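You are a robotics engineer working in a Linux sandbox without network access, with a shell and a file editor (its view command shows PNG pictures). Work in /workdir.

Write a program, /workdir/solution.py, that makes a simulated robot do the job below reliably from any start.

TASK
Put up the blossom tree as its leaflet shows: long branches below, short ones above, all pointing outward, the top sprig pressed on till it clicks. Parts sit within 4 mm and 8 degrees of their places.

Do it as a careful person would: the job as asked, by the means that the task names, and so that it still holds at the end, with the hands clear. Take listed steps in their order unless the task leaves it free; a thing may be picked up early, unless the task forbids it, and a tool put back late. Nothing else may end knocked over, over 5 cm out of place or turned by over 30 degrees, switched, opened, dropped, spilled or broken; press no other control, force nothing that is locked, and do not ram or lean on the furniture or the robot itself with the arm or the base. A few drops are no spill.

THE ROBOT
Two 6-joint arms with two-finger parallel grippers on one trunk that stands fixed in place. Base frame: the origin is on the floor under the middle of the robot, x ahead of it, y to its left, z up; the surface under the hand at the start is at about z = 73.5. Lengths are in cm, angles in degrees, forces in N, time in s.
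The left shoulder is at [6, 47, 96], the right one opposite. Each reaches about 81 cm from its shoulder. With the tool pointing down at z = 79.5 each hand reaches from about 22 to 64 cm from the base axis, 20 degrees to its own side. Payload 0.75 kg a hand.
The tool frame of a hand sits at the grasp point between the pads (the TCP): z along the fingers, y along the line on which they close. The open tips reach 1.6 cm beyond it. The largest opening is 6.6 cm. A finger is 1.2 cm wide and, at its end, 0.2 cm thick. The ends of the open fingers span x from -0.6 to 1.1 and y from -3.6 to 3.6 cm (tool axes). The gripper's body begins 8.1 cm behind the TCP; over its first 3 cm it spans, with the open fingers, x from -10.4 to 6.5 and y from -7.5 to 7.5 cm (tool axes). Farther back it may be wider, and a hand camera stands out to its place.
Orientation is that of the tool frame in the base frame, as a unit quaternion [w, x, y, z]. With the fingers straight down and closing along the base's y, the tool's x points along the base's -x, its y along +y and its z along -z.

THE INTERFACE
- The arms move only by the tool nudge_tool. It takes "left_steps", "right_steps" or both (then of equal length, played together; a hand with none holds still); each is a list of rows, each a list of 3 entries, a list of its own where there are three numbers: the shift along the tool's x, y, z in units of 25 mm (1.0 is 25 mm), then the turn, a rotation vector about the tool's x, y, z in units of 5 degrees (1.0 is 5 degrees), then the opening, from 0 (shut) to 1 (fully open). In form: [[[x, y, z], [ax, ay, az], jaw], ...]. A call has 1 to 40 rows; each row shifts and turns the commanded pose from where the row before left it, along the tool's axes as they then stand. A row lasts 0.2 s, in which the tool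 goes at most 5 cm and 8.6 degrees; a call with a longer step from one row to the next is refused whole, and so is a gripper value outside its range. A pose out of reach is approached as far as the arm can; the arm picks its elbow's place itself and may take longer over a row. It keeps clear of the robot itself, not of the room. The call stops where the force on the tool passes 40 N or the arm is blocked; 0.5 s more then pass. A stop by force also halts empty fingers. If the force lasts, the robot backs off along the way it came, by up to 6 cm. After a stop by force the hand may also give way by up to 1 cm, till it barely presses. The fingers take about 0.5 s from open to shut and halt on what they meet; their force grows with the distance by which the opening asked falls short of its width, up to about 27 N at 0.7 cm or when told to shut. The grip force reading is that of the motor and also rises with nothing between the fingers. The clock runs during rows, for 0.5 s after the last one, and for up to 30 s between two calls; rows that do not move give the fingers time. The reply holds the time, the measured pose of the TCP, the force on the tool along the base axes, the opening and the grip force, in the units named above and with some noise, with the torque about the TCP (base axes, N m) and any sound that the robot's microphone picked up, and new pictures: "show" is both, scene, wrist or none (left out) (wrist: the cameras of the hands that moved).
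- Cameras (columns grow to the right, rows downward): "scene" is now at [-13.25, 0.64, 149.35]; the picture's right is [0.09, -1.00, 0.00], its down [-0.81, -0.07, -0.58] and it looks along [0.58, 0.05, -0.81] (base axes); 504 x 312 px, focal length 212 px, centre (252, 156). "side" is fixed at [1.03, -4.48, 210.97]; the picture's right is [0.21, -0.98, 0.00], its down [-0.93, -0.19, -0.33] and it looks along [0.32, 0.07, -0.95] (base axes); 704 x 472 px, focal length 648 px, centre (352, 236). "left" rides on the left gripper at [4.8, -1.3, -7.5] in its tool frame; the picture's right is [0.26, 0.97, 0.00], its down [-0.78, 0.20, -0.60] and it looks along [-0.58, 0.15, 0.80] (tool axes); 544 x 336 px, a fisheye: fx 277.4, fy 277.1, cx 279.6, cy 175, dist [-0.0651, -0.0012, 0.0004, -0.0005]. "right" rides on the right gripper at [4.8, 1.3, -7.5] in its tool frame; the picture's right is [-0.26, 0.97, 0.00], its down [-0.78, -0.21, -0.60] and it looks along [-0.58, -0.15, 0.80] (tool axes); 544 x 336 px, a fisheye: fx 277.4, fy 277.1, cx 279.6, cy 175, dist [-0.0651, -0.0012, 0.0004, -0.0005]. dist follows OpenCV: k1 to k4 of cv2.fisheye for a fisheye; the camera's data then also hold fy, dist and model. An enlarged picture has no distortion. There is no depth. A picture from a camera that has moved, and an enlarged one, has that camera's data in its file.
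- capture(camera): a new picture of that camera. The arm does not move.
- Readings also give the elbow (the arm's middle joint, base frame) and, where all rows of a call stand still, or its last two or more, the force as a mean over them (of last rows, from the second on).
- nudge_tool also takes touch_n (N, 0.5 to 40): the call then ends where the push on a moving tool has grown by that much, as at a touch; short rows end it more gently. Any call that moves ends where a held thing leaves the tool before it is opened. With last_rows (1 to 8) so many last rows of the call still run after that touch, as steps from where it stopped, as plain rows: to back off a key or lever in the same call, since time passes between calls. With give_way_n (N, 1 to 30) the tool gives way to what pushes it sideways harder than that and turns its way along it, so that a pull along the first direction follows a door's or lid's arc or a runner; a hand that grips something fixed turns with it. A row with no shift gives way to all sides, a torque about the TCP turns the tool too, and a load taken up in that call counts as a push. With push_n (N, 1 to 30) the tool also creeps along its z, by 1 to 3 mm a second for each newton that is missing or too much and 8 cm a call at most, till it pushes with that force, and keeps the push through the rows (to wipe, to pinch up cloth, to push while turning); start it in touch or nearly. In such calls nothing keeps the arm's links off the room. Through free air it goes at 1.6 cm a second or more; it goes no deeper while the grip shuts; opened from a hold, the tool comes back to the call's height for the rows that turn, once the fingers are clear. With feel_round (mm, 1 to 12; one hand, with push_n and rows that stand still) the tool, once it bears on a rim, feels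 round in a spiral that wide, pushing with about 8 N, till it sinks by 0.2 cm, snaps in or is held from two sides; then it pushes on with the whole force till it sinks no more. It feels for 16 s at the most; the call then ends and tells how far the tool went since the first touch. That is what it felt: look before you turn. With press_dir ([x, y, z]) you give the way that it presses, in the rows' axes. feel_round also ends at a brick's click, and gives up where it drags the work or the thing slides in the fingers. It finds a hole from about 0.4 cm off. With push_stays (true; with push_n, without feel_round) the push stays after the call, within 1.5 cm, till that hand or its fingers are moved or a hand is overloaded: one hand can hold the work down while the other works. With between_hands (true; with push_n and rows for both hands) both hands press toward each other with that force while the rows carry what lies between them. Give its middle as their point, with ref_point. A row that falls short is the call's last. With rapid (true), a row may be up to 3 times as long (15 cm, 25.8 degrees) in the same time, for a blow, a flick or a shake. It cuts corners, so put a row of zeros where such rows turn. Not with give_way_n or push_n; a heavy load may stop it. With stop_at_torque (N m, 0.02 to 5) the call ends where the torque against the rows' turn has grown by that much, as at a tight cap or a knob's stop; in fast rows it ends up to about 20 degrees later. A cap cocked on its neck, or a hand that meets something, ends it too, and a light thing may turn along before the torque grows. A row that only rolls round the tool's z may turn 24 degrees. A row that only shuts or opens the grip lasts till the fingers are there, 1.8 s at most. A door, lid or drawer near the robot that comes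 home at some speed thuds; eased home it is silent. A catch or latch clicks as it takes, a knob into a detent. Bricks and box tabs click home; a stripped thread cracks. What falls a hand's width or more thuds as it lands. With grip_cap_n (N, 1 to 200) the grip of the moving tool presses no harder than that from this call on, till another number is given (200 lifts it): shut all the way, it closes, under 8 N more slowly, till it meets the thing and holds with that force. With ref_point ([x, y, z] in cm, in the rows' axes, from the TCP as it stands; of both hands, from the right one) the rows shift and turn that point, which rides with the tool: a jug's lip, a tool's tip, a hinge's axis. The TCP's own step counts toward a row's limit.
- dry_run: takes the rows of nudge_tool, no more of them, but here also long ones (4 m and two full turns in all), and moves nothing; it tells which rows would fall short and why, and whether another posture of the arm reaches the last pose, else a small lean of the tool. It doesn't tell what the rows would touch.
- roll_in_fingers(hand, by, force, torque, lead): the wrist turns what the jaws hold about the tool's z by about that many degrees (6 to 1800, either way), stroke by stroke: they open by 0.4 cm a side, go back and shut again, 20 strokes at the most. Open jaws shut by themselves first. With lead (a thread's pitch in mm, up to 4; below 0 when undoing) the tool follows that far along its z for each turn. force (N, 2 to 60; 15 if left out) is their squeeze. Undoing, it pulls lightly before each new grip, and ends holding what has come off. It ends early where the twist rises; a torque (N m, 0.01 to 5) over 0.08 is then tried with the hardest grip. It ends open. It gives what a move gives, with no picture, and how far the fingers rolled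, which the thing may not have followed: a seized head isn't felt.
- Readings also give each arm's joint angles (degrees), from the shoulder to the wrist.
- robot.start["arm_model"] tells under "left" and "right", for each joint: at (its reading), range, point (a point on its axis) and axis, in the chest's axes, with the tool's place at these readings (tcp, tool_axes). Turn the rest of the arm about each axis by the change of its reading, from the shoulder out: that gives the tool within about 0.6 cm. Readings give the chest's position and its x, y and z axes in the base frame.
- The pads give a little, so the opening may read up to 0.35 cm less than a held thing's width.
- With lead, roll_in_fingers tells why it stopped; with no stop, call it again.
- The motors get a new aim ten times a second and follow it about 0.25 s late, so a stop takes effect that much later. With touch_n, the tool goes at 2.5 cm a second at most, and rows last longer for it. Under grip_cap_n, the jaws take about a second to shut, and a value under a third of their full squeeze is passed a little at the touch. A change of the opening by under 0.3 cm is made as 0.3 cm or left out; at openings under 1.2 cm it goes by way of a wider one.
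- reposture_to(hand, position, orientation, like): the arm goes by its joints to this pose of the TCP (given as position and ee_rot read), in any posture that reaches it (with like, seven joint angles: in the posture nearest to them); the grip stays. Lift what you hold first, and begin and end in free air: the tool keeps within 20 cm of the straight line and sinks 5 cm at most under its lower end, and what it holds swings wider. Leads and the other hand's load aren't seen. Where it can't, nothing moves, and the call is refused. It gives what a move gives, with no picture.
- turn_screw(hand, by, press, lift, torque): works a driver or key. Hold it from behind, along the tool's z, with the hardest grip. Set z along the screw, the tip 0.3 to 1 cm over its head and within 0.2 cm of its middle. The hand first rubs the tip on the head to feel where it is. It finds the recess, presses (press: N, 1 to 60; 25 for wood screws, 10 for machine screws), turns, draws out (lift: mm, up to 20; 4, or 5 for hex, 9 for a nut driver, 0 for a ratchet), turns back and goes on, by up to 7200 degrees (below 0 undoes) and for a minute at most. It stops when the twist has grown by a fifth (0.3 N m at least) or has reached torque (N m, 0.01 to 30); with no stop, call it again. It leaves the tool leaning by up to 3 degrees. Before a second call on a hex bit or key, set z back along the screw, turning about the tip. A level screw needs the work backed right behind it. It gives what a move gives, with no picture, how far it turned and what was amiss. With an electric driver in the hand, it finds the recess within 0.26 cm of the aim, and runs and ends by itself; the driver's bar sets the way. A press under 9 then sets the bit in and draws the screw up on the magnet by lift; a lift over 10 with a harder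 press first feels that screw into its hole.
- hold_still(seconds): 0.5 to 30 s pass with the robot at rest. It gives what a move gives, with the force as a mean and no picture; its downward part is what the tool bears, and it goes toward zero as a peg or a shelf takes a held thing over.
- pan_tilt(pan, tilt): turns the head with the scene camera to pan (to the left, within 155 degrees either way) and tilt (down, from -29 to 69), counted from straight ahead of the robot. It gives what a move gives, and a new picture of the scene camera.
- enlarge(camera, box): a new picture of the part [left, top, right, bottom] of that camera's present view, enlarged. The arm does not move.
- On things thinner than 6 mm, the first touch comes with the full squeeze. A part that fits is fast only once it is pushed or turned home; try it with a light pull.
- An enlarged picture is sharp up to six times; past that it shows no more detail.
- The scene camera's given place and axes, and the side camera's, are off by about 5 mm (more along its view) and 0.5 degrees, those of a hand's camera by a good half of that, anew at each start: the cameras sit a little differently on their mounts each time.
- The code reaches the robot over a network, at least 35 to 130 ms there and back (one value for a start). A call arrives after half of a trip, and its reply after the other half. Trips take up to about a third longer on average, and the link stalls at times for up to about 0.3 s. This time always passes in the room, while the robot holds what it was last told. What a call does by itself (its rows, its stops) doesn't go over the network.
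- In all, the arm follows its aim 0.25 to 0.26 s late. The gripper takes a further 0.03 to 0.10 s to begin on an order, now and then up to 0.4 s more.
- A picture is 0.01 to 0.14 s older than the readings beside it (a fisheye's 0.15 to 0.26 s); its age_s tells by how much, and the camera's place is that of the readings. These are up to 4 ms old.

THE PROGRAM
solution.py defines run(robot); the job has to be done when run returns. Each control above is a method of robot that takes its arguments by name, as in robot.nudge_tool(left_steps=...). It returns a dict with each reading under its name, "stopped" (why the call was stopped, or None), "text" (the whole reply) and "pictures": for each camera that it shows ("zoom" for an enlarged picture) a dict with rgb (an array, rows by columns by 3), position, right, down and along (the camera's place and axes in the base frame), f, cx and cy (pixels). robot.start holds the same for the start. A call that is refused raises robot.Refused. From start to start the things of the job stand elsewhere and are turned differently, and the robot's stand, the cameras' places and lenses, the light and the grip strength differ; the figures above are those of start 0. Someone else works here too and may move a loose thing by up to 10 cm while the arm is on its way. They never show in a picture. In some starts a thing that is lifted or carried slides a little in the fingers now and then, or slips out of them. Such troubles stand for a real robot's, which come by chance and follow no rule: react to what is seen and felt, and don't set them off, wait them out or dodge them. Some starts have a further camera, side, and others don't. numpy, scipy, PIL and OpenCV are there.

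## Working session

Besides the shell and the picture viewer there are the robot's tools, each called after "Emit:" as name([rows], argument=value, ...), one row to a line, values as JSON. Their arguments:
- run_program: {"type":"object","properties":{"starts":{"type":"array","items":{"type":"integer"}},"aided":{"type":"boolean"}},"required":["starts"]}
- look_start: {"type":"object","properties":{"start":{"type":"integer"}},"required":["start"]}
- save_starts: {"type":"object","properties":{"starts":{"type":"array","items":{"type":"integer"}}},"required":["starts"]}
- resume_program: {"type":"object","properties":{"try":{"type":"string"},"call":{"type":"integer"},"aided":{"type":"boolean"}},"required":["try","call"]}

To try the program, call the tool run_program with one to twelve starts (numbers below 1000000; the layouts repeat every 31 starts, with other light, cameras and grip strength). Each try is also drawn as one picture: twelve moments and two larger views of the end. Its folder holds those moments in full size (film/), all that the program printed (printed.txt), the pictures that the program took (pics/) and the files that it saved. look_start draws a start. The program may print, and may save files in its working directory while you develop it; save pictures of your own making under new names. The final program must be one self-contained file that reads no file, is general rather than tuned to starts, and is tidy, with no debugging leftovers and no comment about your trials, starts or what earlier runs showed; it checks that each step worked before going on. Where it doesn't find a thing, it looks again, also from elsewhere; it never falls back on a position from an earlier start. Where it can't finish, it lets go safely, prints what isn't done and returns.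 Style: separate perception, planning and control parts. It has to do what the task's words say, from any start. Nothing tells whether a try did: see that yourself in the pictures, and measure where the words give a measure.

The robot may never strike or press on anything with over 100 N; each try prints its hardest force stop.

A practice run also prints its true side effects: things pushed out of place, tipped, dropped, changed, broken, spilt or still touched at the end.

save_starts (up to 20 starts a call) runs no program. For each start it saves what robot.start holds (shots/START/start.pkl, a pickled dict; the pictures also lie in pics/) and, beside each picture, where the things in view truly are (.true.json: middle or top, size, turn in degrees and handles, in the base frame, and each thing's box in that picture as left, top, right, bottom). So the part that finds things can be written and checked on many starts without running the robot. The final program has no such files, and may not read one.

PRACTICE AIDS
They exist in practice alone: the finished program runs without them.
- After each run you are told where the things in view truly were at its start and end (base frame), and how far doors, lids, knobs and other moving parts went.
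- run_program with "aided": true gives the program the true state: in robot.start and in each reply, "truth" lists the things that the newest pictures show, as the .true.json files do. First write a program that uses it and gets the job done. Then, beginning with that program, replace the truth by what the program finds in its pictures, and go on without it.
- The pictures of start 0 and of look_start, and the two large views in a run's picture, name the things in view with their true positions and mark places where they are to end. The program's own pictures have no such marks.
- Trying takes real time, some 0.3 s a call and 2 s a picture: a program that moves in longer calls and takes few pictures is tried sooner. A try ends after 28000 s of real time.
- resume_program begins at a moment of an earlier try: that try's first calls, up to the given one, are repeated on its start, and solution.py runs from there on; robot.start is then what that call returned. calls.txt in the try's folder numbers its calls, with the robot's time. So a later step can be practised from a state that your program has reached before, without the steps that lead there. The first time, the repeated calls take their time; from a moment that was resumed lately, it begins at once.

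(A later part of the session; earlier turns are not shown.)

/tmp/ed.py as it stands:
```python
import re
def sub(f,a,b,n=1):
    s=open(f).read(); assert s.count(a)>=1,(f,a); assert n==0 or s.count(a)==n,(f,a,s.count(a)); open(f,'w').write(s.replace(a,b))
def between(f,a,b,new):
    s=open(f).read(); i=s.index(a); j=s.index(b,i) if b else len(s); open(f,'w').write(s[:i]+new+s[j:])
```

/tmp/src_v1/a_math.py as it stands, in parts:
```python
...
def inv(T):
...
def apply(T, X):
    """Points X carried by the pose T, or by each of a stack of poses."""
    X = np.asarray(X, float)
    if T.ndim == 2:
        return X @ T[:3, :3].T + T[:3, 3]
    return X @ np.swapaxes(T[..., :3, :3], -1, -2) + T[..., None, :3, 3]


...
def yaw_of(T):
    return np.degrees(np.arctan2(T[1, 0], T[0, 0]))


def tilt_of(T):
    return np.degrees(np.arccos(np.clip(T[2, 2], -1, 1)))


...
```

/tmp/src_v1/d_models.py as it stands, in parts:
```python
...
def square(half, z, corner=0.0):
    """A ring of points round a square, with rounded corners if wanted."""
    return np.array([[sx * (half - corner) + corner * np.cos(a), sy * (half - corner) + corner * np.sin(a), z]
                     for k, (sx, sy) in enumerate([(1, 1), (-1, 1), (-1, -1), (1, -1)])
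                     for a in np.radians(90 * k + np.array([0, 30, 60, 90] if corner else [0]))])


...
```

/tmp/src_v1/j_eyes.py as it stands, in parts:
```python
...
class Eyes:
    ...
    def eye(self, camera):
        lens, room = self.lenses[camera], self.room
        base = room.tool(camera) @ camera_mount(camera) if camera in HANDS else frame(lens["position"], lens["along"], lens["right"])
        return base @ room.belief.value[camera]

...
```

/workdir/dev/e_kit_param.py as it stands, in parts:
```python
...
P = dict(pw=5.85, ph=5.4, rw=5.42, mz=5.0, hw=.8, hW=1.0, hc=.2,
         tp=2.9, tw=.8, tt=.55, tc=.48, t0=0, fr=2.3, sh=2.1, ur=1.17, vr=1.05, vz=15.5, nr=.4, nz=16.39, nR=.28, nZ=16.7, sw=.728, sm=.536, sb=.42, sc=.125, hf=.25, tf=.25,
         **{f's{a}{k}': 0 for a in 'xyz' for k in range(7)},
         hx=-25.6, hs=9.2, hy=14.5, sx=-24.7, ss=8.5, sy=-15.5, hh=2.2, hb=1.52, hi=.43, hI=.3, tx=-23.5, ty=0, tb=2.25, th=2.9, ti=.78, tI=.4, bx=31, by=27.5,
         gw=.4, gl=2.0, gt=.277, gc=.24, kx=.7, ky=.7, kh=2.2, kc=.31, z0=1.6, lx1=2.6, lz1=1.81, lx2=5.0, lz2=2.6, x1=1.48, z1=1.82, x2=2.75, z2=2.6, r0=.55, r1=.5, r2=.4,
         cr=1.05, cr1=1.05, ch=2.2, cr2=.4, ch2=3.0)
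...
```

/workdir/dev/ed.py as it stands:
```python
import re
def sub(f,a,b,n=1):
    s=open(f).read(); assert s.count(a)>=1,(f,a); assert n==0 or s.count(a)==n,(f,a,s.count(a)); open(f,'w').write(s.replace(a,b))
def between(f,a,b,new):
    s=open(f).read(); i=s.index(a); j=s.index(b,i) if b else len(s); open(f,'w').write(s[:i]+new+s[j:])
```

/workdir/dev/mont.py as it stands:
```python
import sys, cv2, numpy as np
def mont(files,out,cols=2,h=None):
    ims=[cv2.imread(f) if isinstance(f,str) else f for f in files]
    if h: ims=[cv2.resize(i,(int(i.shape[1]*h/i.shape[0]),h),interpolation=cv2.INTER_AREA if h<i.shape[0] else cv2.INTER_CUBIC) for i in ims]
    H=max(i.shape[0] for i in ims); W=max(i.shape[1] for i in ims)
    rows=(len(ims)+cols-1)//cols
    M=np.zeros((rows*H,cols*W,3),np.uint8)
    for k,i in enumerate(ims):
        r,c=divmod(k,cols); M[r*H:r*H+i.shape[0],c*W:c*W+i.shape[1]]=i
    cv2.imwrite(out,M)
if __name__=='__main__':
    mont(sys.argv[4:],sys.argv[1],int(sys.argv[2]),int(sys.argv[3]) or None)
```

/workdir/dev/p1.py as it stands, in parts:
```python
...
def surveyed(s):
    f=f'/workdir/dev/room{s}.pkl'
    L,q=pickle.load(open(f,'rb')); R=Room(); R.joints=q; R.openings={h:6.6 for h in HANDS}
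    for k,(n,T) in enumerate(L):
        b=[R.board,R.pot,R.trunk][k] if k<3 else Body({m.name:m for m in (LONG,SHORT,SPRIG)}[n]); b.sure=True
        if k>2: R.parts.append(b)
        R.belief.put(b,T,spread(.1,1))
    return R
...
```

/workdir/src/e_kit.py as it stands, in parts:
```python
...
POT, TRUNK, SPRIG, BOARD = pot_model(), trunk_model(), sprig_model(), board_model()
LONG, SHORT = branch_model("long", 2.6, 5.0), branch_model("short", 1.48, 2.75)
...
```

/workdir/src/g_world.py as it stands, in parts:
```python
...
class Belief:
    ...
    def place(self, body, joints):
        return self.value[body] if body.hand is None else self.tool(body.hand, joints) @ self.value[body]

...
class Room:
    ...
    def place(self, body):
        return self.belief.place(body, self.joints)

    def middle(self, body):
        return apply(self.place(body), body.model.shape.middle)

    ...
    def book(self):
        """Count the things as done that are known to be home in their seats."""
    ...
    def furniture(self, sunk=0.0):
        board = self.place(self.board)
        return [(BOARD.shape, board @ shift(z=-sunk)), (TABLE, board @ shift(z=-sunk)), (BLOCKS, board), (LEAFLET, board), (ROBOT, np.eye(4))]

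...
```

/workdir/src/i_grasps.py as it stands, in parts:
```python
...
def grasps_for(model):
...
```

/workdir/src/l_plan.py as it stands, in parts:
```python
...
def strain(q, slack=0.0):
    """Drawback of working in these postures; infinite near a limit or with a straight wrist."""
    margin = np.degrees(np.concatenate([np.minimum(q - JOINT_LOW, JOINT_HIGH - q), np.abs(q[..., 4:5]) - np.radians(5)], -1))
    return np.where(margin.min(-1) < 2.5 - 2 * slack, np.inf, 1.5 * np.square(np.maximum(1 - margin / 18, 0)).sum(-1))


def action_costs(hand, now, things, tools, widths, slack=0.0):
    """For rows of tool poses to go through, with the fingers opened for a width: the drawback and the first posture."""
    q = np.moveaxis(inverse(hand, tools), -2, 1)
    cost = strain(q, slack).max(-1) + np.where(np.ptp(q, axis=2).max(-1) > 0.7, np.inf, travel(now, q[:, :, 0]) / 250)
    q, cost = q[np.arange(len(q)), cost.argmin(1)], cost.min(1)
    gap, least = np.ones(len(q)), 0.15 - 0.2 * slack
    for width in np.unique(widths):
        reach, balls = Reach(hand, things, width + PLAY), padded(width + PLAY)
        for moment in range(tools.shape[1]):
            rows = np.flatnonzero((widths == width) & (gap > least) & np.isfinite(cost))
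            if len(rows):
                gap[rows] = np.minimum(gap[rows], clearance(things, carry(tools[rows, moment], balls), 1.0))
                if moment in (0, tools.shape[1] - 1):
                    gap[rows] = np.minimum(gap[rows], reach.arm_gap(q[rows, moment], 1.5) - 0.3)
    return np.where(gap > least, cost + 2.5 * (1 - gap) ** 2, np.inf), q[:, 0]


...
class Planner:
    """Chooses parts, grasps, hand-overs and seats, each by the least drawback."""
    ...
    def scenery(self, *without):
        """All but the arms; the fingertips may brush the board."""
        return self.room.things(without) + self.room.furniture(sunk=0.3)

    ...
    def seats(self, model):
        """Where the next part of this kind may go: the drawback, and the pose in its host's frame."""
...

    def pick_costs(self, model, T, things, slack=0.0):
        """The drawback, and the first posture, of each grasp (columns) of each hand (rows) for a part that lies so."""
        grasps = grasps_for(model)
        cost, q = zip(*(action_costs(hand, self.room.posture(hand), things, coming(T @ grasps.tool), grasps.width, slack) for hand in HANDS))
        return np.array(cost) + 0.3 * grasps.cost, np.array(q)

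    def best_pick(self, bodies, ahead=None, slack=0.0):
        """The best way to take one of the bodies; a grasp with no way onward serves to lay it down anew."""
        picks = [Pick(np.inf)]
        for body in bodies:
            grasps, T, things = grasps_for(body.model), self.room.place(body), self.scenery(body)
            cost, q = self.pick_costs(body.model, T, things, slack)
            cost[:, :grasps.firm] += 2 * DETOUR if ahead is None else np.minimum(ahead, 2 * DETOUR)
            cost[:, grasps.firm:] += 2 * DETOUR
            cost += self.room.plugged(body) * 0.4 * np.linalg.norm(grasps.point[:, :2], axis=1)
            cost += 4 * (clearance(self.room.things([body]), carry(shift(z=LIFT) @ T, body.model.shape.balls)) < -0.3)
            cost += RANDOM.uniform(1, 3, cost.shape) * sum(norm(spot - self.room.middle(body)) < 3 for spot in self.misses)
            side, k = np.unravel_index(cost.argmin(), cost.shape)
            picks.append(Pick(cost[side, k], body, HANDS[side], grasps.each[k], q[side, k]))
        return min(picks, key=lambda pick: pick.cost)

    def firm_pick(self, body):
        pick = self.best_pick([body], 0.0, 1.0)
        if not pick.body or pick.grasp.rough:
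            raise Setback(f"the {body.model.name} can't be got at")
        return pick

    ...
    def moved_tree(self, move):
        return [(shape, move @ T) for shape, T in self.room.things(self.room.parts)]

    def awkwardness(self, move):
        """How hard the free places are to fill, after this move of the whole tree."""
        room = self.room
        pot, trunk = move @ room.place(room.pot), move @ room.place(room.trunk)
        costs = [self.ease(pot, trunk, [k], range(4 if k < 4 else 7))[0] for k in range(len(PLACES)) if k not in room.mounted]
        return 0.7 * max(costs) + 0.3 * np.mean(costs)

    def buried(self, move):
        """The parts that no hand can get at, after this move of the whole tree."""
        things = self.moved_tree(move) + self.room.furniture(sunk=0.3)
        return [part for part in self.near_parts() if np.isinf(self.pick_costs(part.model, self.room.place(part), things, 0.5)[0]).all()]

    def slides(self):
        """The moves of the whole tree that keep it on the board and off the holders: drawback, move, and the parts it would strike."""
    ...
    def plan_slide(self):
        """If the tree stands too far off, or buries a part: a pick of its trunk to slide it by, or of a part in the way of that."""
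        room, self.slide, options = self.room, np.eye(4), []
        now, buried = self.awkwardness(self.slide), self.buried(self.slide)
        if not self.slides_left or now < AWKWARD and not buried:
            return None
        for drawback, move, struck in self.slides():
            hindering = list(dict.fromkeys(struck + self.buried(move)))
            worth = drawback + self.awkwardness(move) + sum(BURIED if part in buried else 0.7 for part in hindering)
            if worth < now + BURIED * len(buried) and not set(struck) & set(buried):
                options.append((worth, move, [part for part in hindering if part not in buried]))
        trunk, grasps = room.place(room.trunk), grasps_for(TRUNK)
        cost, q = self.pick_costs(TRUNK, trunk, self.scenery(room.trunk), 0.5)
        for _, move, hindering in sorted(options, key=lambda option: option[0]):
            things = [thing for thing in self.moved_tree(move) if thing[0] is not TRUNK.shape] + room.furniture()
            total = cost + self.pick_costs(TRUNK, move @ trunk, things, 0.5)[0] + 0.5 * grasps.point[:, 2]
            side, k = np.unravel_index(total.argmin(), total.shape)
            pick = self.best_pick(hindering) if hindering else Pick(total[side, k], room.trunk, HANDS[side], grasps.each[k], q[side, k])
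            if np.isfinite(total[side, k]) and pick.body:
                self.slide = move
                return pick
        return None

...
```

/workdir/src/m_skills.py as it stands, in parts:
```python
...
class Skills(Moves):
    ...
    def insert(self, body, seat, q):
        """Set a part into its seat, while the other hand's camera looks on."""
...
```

```bash
cd /workdir; cat > dev/p4.py <<'E'
from p1 import *
R=surveyed(16); P=Planner(R)
print('board',R.place(R.board)[:3,3],yaw_of(R.place(R.board)),'pot in board',(inv(R.place(R.board))@R.place(R.pot))[:3,3])
for b in R.parts: print(b.model.name,apply(inv(R.place(R.board)),R.middle(b)).round(1),round(tilt_of(R.place(b))))
R.belief.value[R.trunk]=R.place(R.pot)@min(P.seats(TRUNK),key=lambda s:s[0])[1]; R.book(); print(R.planted)
print('awk',P.awkwardness(np.eye(4)),[b.model.name for b in P.buried(np.eye(4))])
trunk=R.place(R.trunk); grasps=grasps_for(TRUNK)
cost,q=P.pick_costs(TRUNK,trunk,P.scenery(R.trunk),0.5); print('finite picks',np.isfinite(cost).sum(1))
for d,mv,struck in P.slides():
    things=[t for t in P.moved_tree(mv) if t[0] is not TRUNK.shape]+R.furniture()
    tot=cost+P.pick_costs(TRUNK,mv@trunk,things,0.5)[0]
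    print(round(d,1),(mv@R.place(R.pot)-R.place(R.pot))[:2,3].round(1),round(yaw_of(mv)),[b.model.name for b in struck],round(P.awkwardness(mv),1),len(P.buried(mv)),round(tot.min(),1))
E
time dev/py dev/p4.py
```

```text
board [61.01 -4.41 74.4 ] -1.9471852289993532 pot in board [  0.47 -10.26  -0.02]
long [-26.   19.9   4.4] 2
long [-7.4 19.8  3.7] 7
long [-7.8 32.   0.7] 53
short [-17.3  29.    2.8] 135
short [-27.6 -26.5   1.8] 141
short [-8.7  5.9  1.9] 127
short [-24.7   4.8   1.9] 127
sprig [ -9.5 -28.1   0.8] 104
True
awk 6.977471189726263 []
finite picks [ 0 85]
1.3 [2.2 3.8] 20 [] 7.6 0 0.5
1.3 [0.  4.4] -20 [] 7.9 0 0.5
1.1 [0.  4.4] 0 [] 7.3 0 0.5
1.3 [-0.   4.4] 20 [] 7.3 0 0.5
1.3 [-2.2  3.8] -20 [] 7.4 0 0.5
1.1 [-2.2  3.8] 0 [] 7.0 0 0.5
1.3 [-2.2  3.8] 20 [] 7.0 0 0.5
2.2 [0. 8.] -20 [] 8.1 0 0.5
2.0 [0. 8.] 0 [] 7.9 0 0.5
2.2 [-0.  8.] 20 [] 7.6 0 0.5
2.2 [-4.   6.9] -20 [] 7.6 0 0.5
2.0 [-4.   6.9] 0 [] 7.0 0 0.5
2.2 [-4.   6.9] 20 ['short'] 2.6 0 0.5
real	0m5.134s
user	0m4.849s
sys	0m0.204s
```

View /workdir/shots/16/pics/000_scene.png

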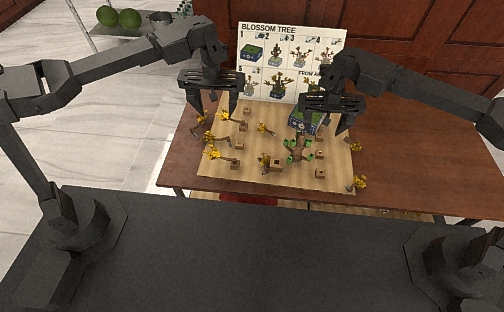

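```bash
cd /workdir; time dev/py dev/p1.py 0 16 19 4
```

```text
start 16 [ 61.13 -14.68] [83, 64]
  trunk [ 40. -10.] tilt 0 pick r0 1.0  (2s) put 0.8 awk 7.0 3s
  long [54. 28.] tilt 53 pick l0 5.0  (8s) > r3 put 0.3 8s
  long [36. 16.] tilt 2 pick r2 5.0  (3s) put 1.5 4s
  long [54. 16.] tilt 7 pick l0 6.4  (3s) > r3 put 0.4 3s
  none long
  short [45. 25.] tilt 135 pick l1 4.8  (2s) > r2 put 0.3 2s
  short [36.  1.] tilt 127 pick l1 4.9  (1s) > r2 put 0.3 1s
  short [53.  2.] tilt 127 pick l1 4.8  (0s) > r0 put 0.5 1s
  sprig [ 51. -32.] tilt 104 pick r0 1.9  (8s) put 1.1 8s
start 19 [ 64.45 -14.46] [85, 67]
  trunk [53.  2.] tilt 99 pick l4 4.8  (1s) > r0 put 0.3 awk 7.3 1s
  slide right site 5 4.9 by [-6.93  4.  ] 20 7.3->2.8 7s
  long [36. 19.] tilt 58 pick l3 3.2  (17s) put 1.4 18s
  long [43. 19.] tilt 57 pick l0 4.9  (16s) > r3 put 0.3 17s
  long [55. 12.] tilt 5 pick l2 7.6  (15s) > r1 put 2.5 15s
  long [64. 13.] tilt 2 pick l3 12.9  (13s) > r0 > l1 > r2 put 0.3 13s
  short [ 37. -28.] tilt 87 pick r2 3.5  (11s) put 0.3 11s
  short [ 51. -29.] tilt 127 pick r1 8.6  (8s) > l0 > r2 put 0.5 8s
  short [ 59. -33.] tilt 121 pick r2 9.1  (5s) > l1 > r2 put 0.3 5s
  no pick sprig
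  none sprig
start 4 [ 57.28 -32.69] [95, 53]
  trunk [44. -8.] tilt 0 pick r0 0.4  (1s) put 0.2 awk 1.6 2s
  sprig [ 52. -16.] tilt 92 pick r0 24.6 aside (1s) lay [51. -7. 76.] tilt 98 2s
  long [38.  8.] tilt 58 pick r2 2.2  (1s) put 0.6 2s
  long [51. 12.] tilt 1 pick r3 5.9  (1s) put 1.9 1s
  long [60. 12.] tilt 2 pick l3 12.1  (1s) > r0 > l1 > r0 put 0.4 2s
  long [69. 12.] tilt 1 pick l-1R 30.4  (1s) > r0 > l1 > r0 put 0.7 2s
  short [ 42. -20.] tilt 44 pick r0 2.2  (1s) put 0.9 1s
  short [ 42. -40.] tilt 125 pick r2 7.8  (1s) > l1 > r0 put 0.3 1s
  no pick short
  none short
  sprig [51. -7.] tilt 98 pick r0 8.6  (1s) > l0 > r0 put 0.3 2s
real	2m23.726s
user	2m22.514s
sys	0m1.171s
```

```bash
cd /workdir; cat > dev/p4.py <<'E'
from p1 import *
for s,sel in ((19,lambda b,p:b.model is SPRIG),(4,lambda b,p:b.model is SHORT and p[0]>0)):
  R=surveyed(s); P=Planner(R)
  print('board',R.place(R.board)[:3,3],yaw_of(R.place(R.board)),'pot in board',(inv(R.place(R.board))@R.place(R.pot))[:3,3])
  for b in R.parts: print(b.model.name,apply(inv(R.place(R.board)),R.middle(b)).round(1),apply(inv(R.place(R.board)),R.place(b)[:3,3]).round(1),round(tilt_of(R.place(b))))
  b=[b for b in R.parts if sel(b,apply(inv(R.place(R.board)),R.middle(b)))][0]
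  g=grasps_for(b.model)
  for name,things in (('all',P.scenery(b)),('no parts',P.scenery(*R.parts)),('no pot',P.scenery(b,R.pot)),('no trunk',P.scenery(b,R.trunk)),('board only',R.furniture(.3)[:2])):
    for sl in (0,.5,1,2):
        c=P.pick_costs(b.model,R.place(b),things,sl)[0]; print(name,sl,np.isfinite(c[:,:g.firm]).sum(1),np.isfinite(c[:,g.firm:]).sum(1),c.min().round(1))
E
time dev/py dev/p4.py; dev/py dev/mont.py /tmp/m.png 2 620 shots/19/pics/000_scene.png shots/4/pics/000_scene.png; ls shots/4/pics shots/19/pics
```

```text
board [63.03 -7.   74.4 ] 2.023562303078254 pot in board [ 1.16 -7.5   0.03]
long [-26.4  26.5   1.2] [-25.9  20.8   1.5] 58
long [-18.7  27.1   1.2] [-21.3  22.1   1.5] 57
long [-7.4 19.8  4.2] [-7.3 14.4  2.4] 5
long [ 1.8 19.8  4.4] [ 1.8 14.6  2.2] 2
short [-26.9 -20.5   1.7] [-23.3 -21.5   0.8] 87
short [-13.  -21.2   2.1] [-13.5 -24.9   2.3] 127
short [ -5.3 -25.9   1.9] [ -3.2 -22.8   1.8] 121
sprig [-15.1 -10.3   1. ] [-13.1 -13.4   1. ] 92
all 0 [0 0] [0 0] inf
all 0.5 [0 0] [0 0] inf
all 1 [0 7] [0 0] 2.9
all 2 [ 0 22] [0 4] 2.9
no parts 0 [0 0] [0 0] inf
no parts 0.5 [0 0] [0 0] inf
no parts 1 [0 7] [0 0] 2.9
no parts 2 [ 0 22] [0 4] 2.9
no pot 0 [0 0] [0 0] inf
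no pot 0.5 [0 0] [0 0] inf
no pot 1 [0 7] [0 0] 2.9
no pot 2 [ 0 22] [0 4] 2.9
no trunk 0 [0 0] [0 0] inf
no trunk 0.5 [0 0] [0 0] inf
no trunk 1 [0 7] [0 0] 2.9
no trunk 2 [ 0 22] [0 4] 2.9
board only 0 [ 0 23] [0 0] 0.8
board only 0.5 [ 0 42] [0 0] 0.8
board only 1 [ 0 46] [0 0] 0.8
board only 2 [ 0 72] [0 4] 0.8
board [67.38 -7.87 74.4 ] 0.9311365587596807 pot in board [-10.5  -24.65   0.01]
long [-29.4  16.7   1.1] [-26.7  21.7   1.4] 58
long [-16.5  20.1   4.6] [-16.5  14.8   2.4] 1
long [-7.3 20.   4.5] [-7.3 14.8  2.4] 2
long [ 1.9 20.1  4.7] [ 1.9 14.8  2.5] 1
short [-25.5 -11.9   1.5] [-29.  -13.3   1.8] 44
short [-25.4 -31.2   1.2] [-22.6 -28.7   1.3] 125
short [  9.  -25.7   1.4] [  8.3 -29.4   1. ] 121
sprig [-15.6  -7.7   1.3] [-15.6 -11.3   1.3] 92
all 0 [0 0] [0 0] inf
all 0.5 [0 0] [0 0] inf
all 1 [0 4] [0 0] 1.8
all 2 [ 0 13] [0 0] 1.8
no parts 0 [0 0] [0 0] inf
no parts 0.5 [0 0] [0 0] inf
no parts 1 [0 4] [0 0] 1.8
no parts 2 [ 0 13] [0 0] 1.8
no pot 0 [0 4] [0 0] 1.0
no pot 0.5 [0 8] [0 0] 1.0
no pot 1 [ 0 15] [0 0] 1.0
no pot 2 [ 0 28] [0 0] 1.0
no trunk 0 [0 0] [0 0] inf
no trunk 0.5 [0 0] [0 0] inf
no trunk 1 [0 4] [0 0] 1.8
no trunk 2 [ 0 13] [0 0] 1.8
board only 0 [0 4] [0 0] 1.0
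board only 0.5 [0 8] [0 0] 1.0
board only 1 [ 0 15] [0 0] 1.0
board only 2 [ 0 28] [0 0] 1.0
shots/19/pics:
000_left.json
000_left.png
000_left.true.json
000_right.json
000_right.png
000_right.true.json
000_scene.json
000_scene.png
000_scene.true.json
000_side.json
000_side.png
000_side.true.json

shots/4/pics:
000_left.json
000_left.png
000_left.true.json
000_right.json
000_right.png
000_right.true.json
000_scene.json
000_scene.png
000_scene.true.json
000_side.json
000_side.png
000_side.true.json
real	0m1.912s
user	0m1.750s
sys	0m0.160s
```

View /tmp/m.png

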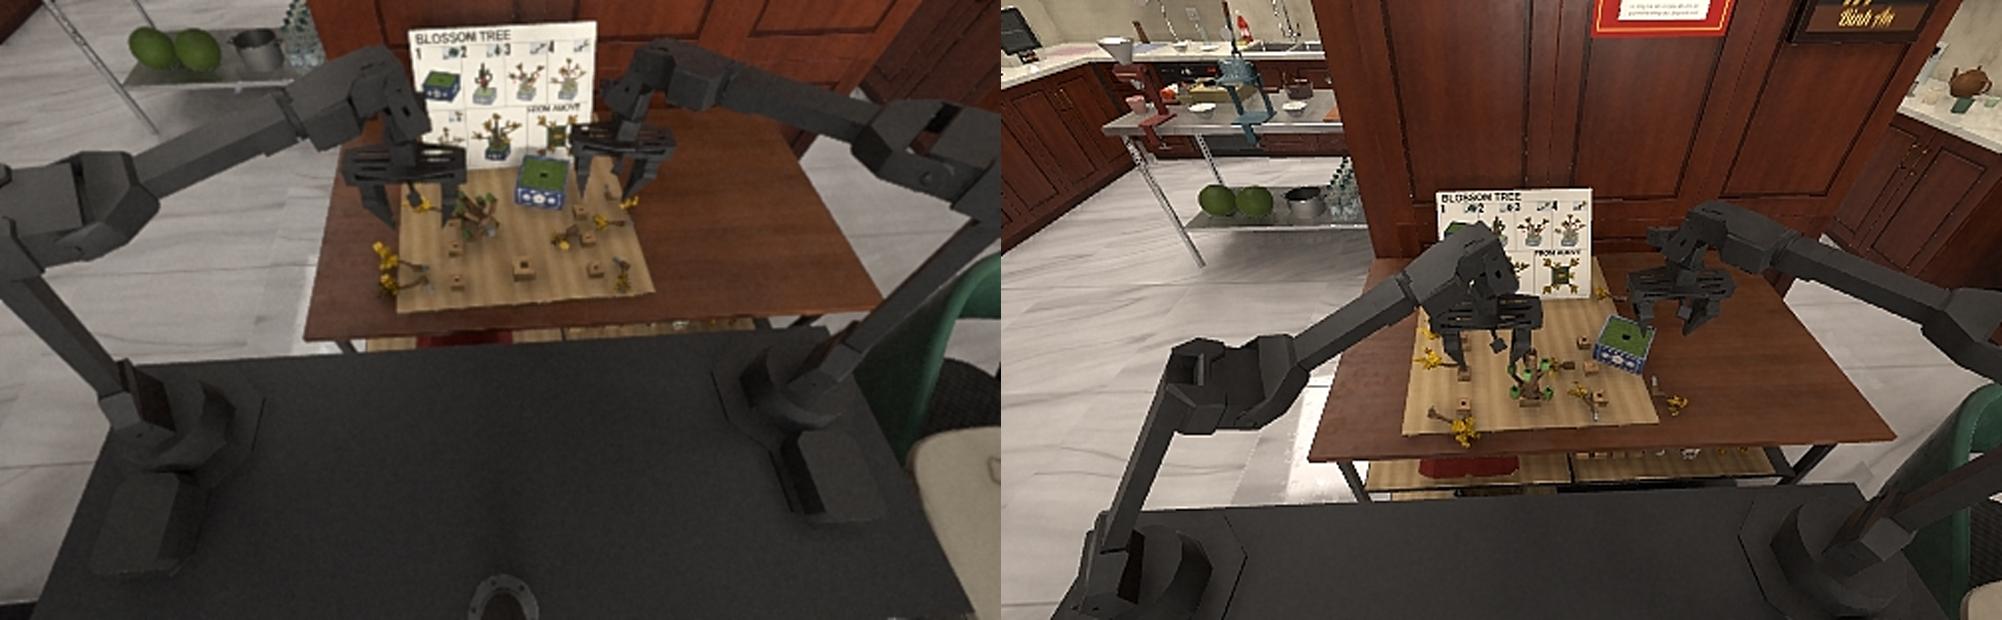

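```bash
cd /workdir; cat > /tmp/e.py <<'E'
import sys; sys.path.insert(0,'/workdir/dev')
from ed import *
f='/workdir/src/l_plan.py'
sub(f,'''    return np.where(margin.min(-1) < 2.5 - 2 * slack, np.inf, 1.5 * np.square(np.maximum(1 - margin / 18, 0)).sum(-1))''',
'''    cost = (1.5 * np.square(np.maximum(1 - margin / 18, 0)) + 2 * np.maximum(2.5 - margin, 0)).sum(-1)
    return np.where(margin.min(-1) < 2.5 - 2 * slack, np.inf, cost)''')
sub(f,'''cost + 2.5 * (1 - gap) ** 2, np.inf), q[:, 0]''','''cost + 2.5 * (1 - gap) ** 2 + 25 * np.maximum(0.15 - gap, 0), np.inf), q[:, 0]''')
sub(f,'def pick_costs(self, model, T, things, slack=0.0)','def pick_costs(self, model, T, things, slack=1.0)')
sub(f,'def best_pick(self, bodies, ahead=None, slack=0.0)','def best_pick(self, bodies, ahead=None, slack=1.0)')
sub(f,'self.best_pick([body], 0.0, 1.0)','self.best_pick([body], 0.0)')
sub(f,'self.room.place(part), things, 0.5)[0]).all()]','self.room.place(part), things)[0]).all()]')
sub(f,'self.scenery(room.trunk), 0.5)','self.scenery(room.trunk))')
sub(f,'move @ trunk, things, 0.5)','move @ trunk, things)')
E
dev/py /tmp/e.py; time dev/py dev/p1.py 0 19 4 13 17 10
```

```text
start 19 [ 64.45 -14.46] [85, 67]
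  trunk [53.  2.] tilt 99 pick l4 4.8  (2s) > r0 put 0.3 awk 7.3 3s
  sprig [ 48. -18.] tilt 92 pick r0 29.9 aside (7s) lay [40. -0. 77.] tilt 72 9s
  slide right site 5 4.8 by [-8.  0.] 20 7.3->2.0 7s
  long [43. 19.] tilt 57 pick l2 6.5  (4s) > r1 put 2.5 5s
  long [36. 19.] tilt 58 pick l1 8.7  (1s) > r3 put 0.3 2s
  long [55. 12.] tilt 5 pick l0 11.9  (1s) > r3 > l1 > r0 put 0.3 2s
  long [64. 13.] tilt 2 pick l3 14.3  (1s) > r0 > l1 > r2 put 1.6 2s
  short [ 37. -28.] tilt 87 pick r2 3.1  (3s) put 1.0 3s
  short [ 59. -33.] tilt 121 pick r2 8.7  (1s) > l1 > r2 put 0.4 1s
  short [ 51. -29.] tilt 127 pick r1 8.8  (0s) > l0 > r2 put 0.5 1s
  sprig [40. -0.] tilt 72 pick l0 14.5  (8s) lay [44. 15. 76.] tilt 106 11s
  sprig [44. 15.] tilt 106 pick l0 3.9  (0s) > r0 put 0.4 1s
start 4 [ 57.28 -32.69] [95, 53]
  trunk [44. -8.] tilt 0 pick r0 0.4  (1s) put 0.2 awk 1.6 2s
  short [ 77. -33.] tilt 121 pick r1 28.6 aside (1s) lay [45.  1. 76.] tilt 123 3s
  sprig [ 52. -16.] tilt 92 pick r0 24.6 aside (1s) lay [52. -7. 76.] tilt 89 2s
  long [38.  8.] tilt 58 pick r2 2.2  (1s) put 0.6 2s
  long [51. 12.] tilt 1 pick r2 5.7  (1s) put 1.6 1s
  long [60. 12.] tilt 2 pick l3 12.1  (1s) > r0 > l1 > r0 put 0.4 2s
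  long [69. 12.] tilt 1 pick l2 16.6  (1s) > r1 > l0 > r3 put 0.2 2s
  short [ 42. -20.] tilt 44 pick r0 2.2  (1s) put 0.9 1s
  short [45.  1.] tilt 123 pick l1 3.9  (1s) > r0 put 0.3 1s
  short [ 42. -40.] tilt 125 pick r2 7.9  (1s) > l1 > r0 put 0.3 1s
  sprig [52. -7.] tilt 89 pick r0 8.8  (1s) > l0 > r0 put 0.3 2s
start 13 [60.47 -7.1 ] [77, 68]
  trunk [41. -6.] tilt 0 pick r0 0.9  (1s) put 0.7 awk 7.3 1s
  slide right site 3 4.6 by [-8.  0.] 0 7.3->1.5 12s
  short [ 44. -21.] tilt 2 pick r0 24.3 aside (1s) lay [ 34. -10.  76.] tilt 42 4s
  short [ 52. -20.] tilt 1 pick r0 24.4 aside (1s) lay [ 63. -22.  77.] tilt 56 3s
  long [42. 26.] tilt 41 pick l0 1.2  (2s) put 0.4 2s
  long [33. 20.] tilt 28 pick l3 3.1  (1s) put 0.6 2s
  long [54.  7.] tilt 55 pick l2 3.3  (1s) put 0.9 1s
  long [64. 25.] tilt 78 pick l2 12.4  (1s) > r0 > l1 > r2 put 0.3 2s
  short [ 34. -10.] tilt 42 pick r0 1.7  (1s) put 1.0 2s
  short [ 63. -22.] tilt 56 pick r2 2.3  (1s) put 0.3 1s
  short [ 37. -25.] tilt 127 pick r2 4.0  (1s) put 2.0 1s
  sprig [39.  5.] tilt 93 pick l0 5.0  (1s) > r0 put 0.7 1s
start 17 [53.56 -4.14] [70, 64]
  trunk [35. -7.] tilt 0 pick r0 0.9  (1s) put 0.7 awk 2.8 2s
  sprig [47.  8.] tilt 92 pick l0 25.0 aside (1s) lay [39. 21. 76.] tilt 91 3s
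  short [ 53. -22.] tilt 87 pick r1 31.8 aside (1s) lay [ 41. -24.  77.] tilt 91 3s
  long [33. 25.] tilt 42 pick l0 1.4  (2s) put 0.6 2s
  long [36.  7.] tilt 53 pick r2 1.6  (1s) put 0.3 2s
  long [46. 26.] tilt 41 pick l2 1.7  (1s) put 0.6 1s
  long [61. 19.] tilt 2 pick l3 3.6  (1s) put 0.5 1s
  short [ 52. -27.] tilt 88 pick r2 4.6  (1s) put 1.7 1s
  short [ 41. -24.] tilt 91 pick r2 6.0  (1s) put 1.2 1s
  short [ 42. -33.] tilt 127 pick r1 5.2  (0s) > l2 put 0.6 0s
  sprig [39. 21.] tilt 91 pick l0 1.9  (1s) put 1.1 1s
start 10 [53.96  5.19] [64, 71]
  trunk [31. -9.] tilt 0 pick l0 0.6  (1s) put 0.3 awk 1.6 2s
  long [48. 19.] tilt 2 pick l0 1.1  (1s) put 0.3 2s
  long [39. 30.] tilt 28 pick l2 1.5  (1s) put 0.4 1s
  long [33.  7.] tilt 53 pick r1 7.0  (1s) > l3 put 0.3 1s
  long [57. 19.] tilt 2 pick l0 11.9  (1s) > r1 > l0 > r3 put 0.3 1s
  short [ 46. -31.] tilt 127 pick r1 4.5  (1s) > l0 put 1.0 1s
  short [ 37. -30.] tilt 105 pick r1 4.9  (1s) > l2 put 0.3 1s
  short [ 46. -16.] tilt 34 pick r2 12.9  (0s) > l0 > r1 > l0 put 1.0 1s
  sprig [ 53. -11.] tilt 92 pick r0 11.1  (0s) > l0 > r0 put 2.1 1s
real	2m4.276s
user	2m3.934s
sys	0m0.312s
```

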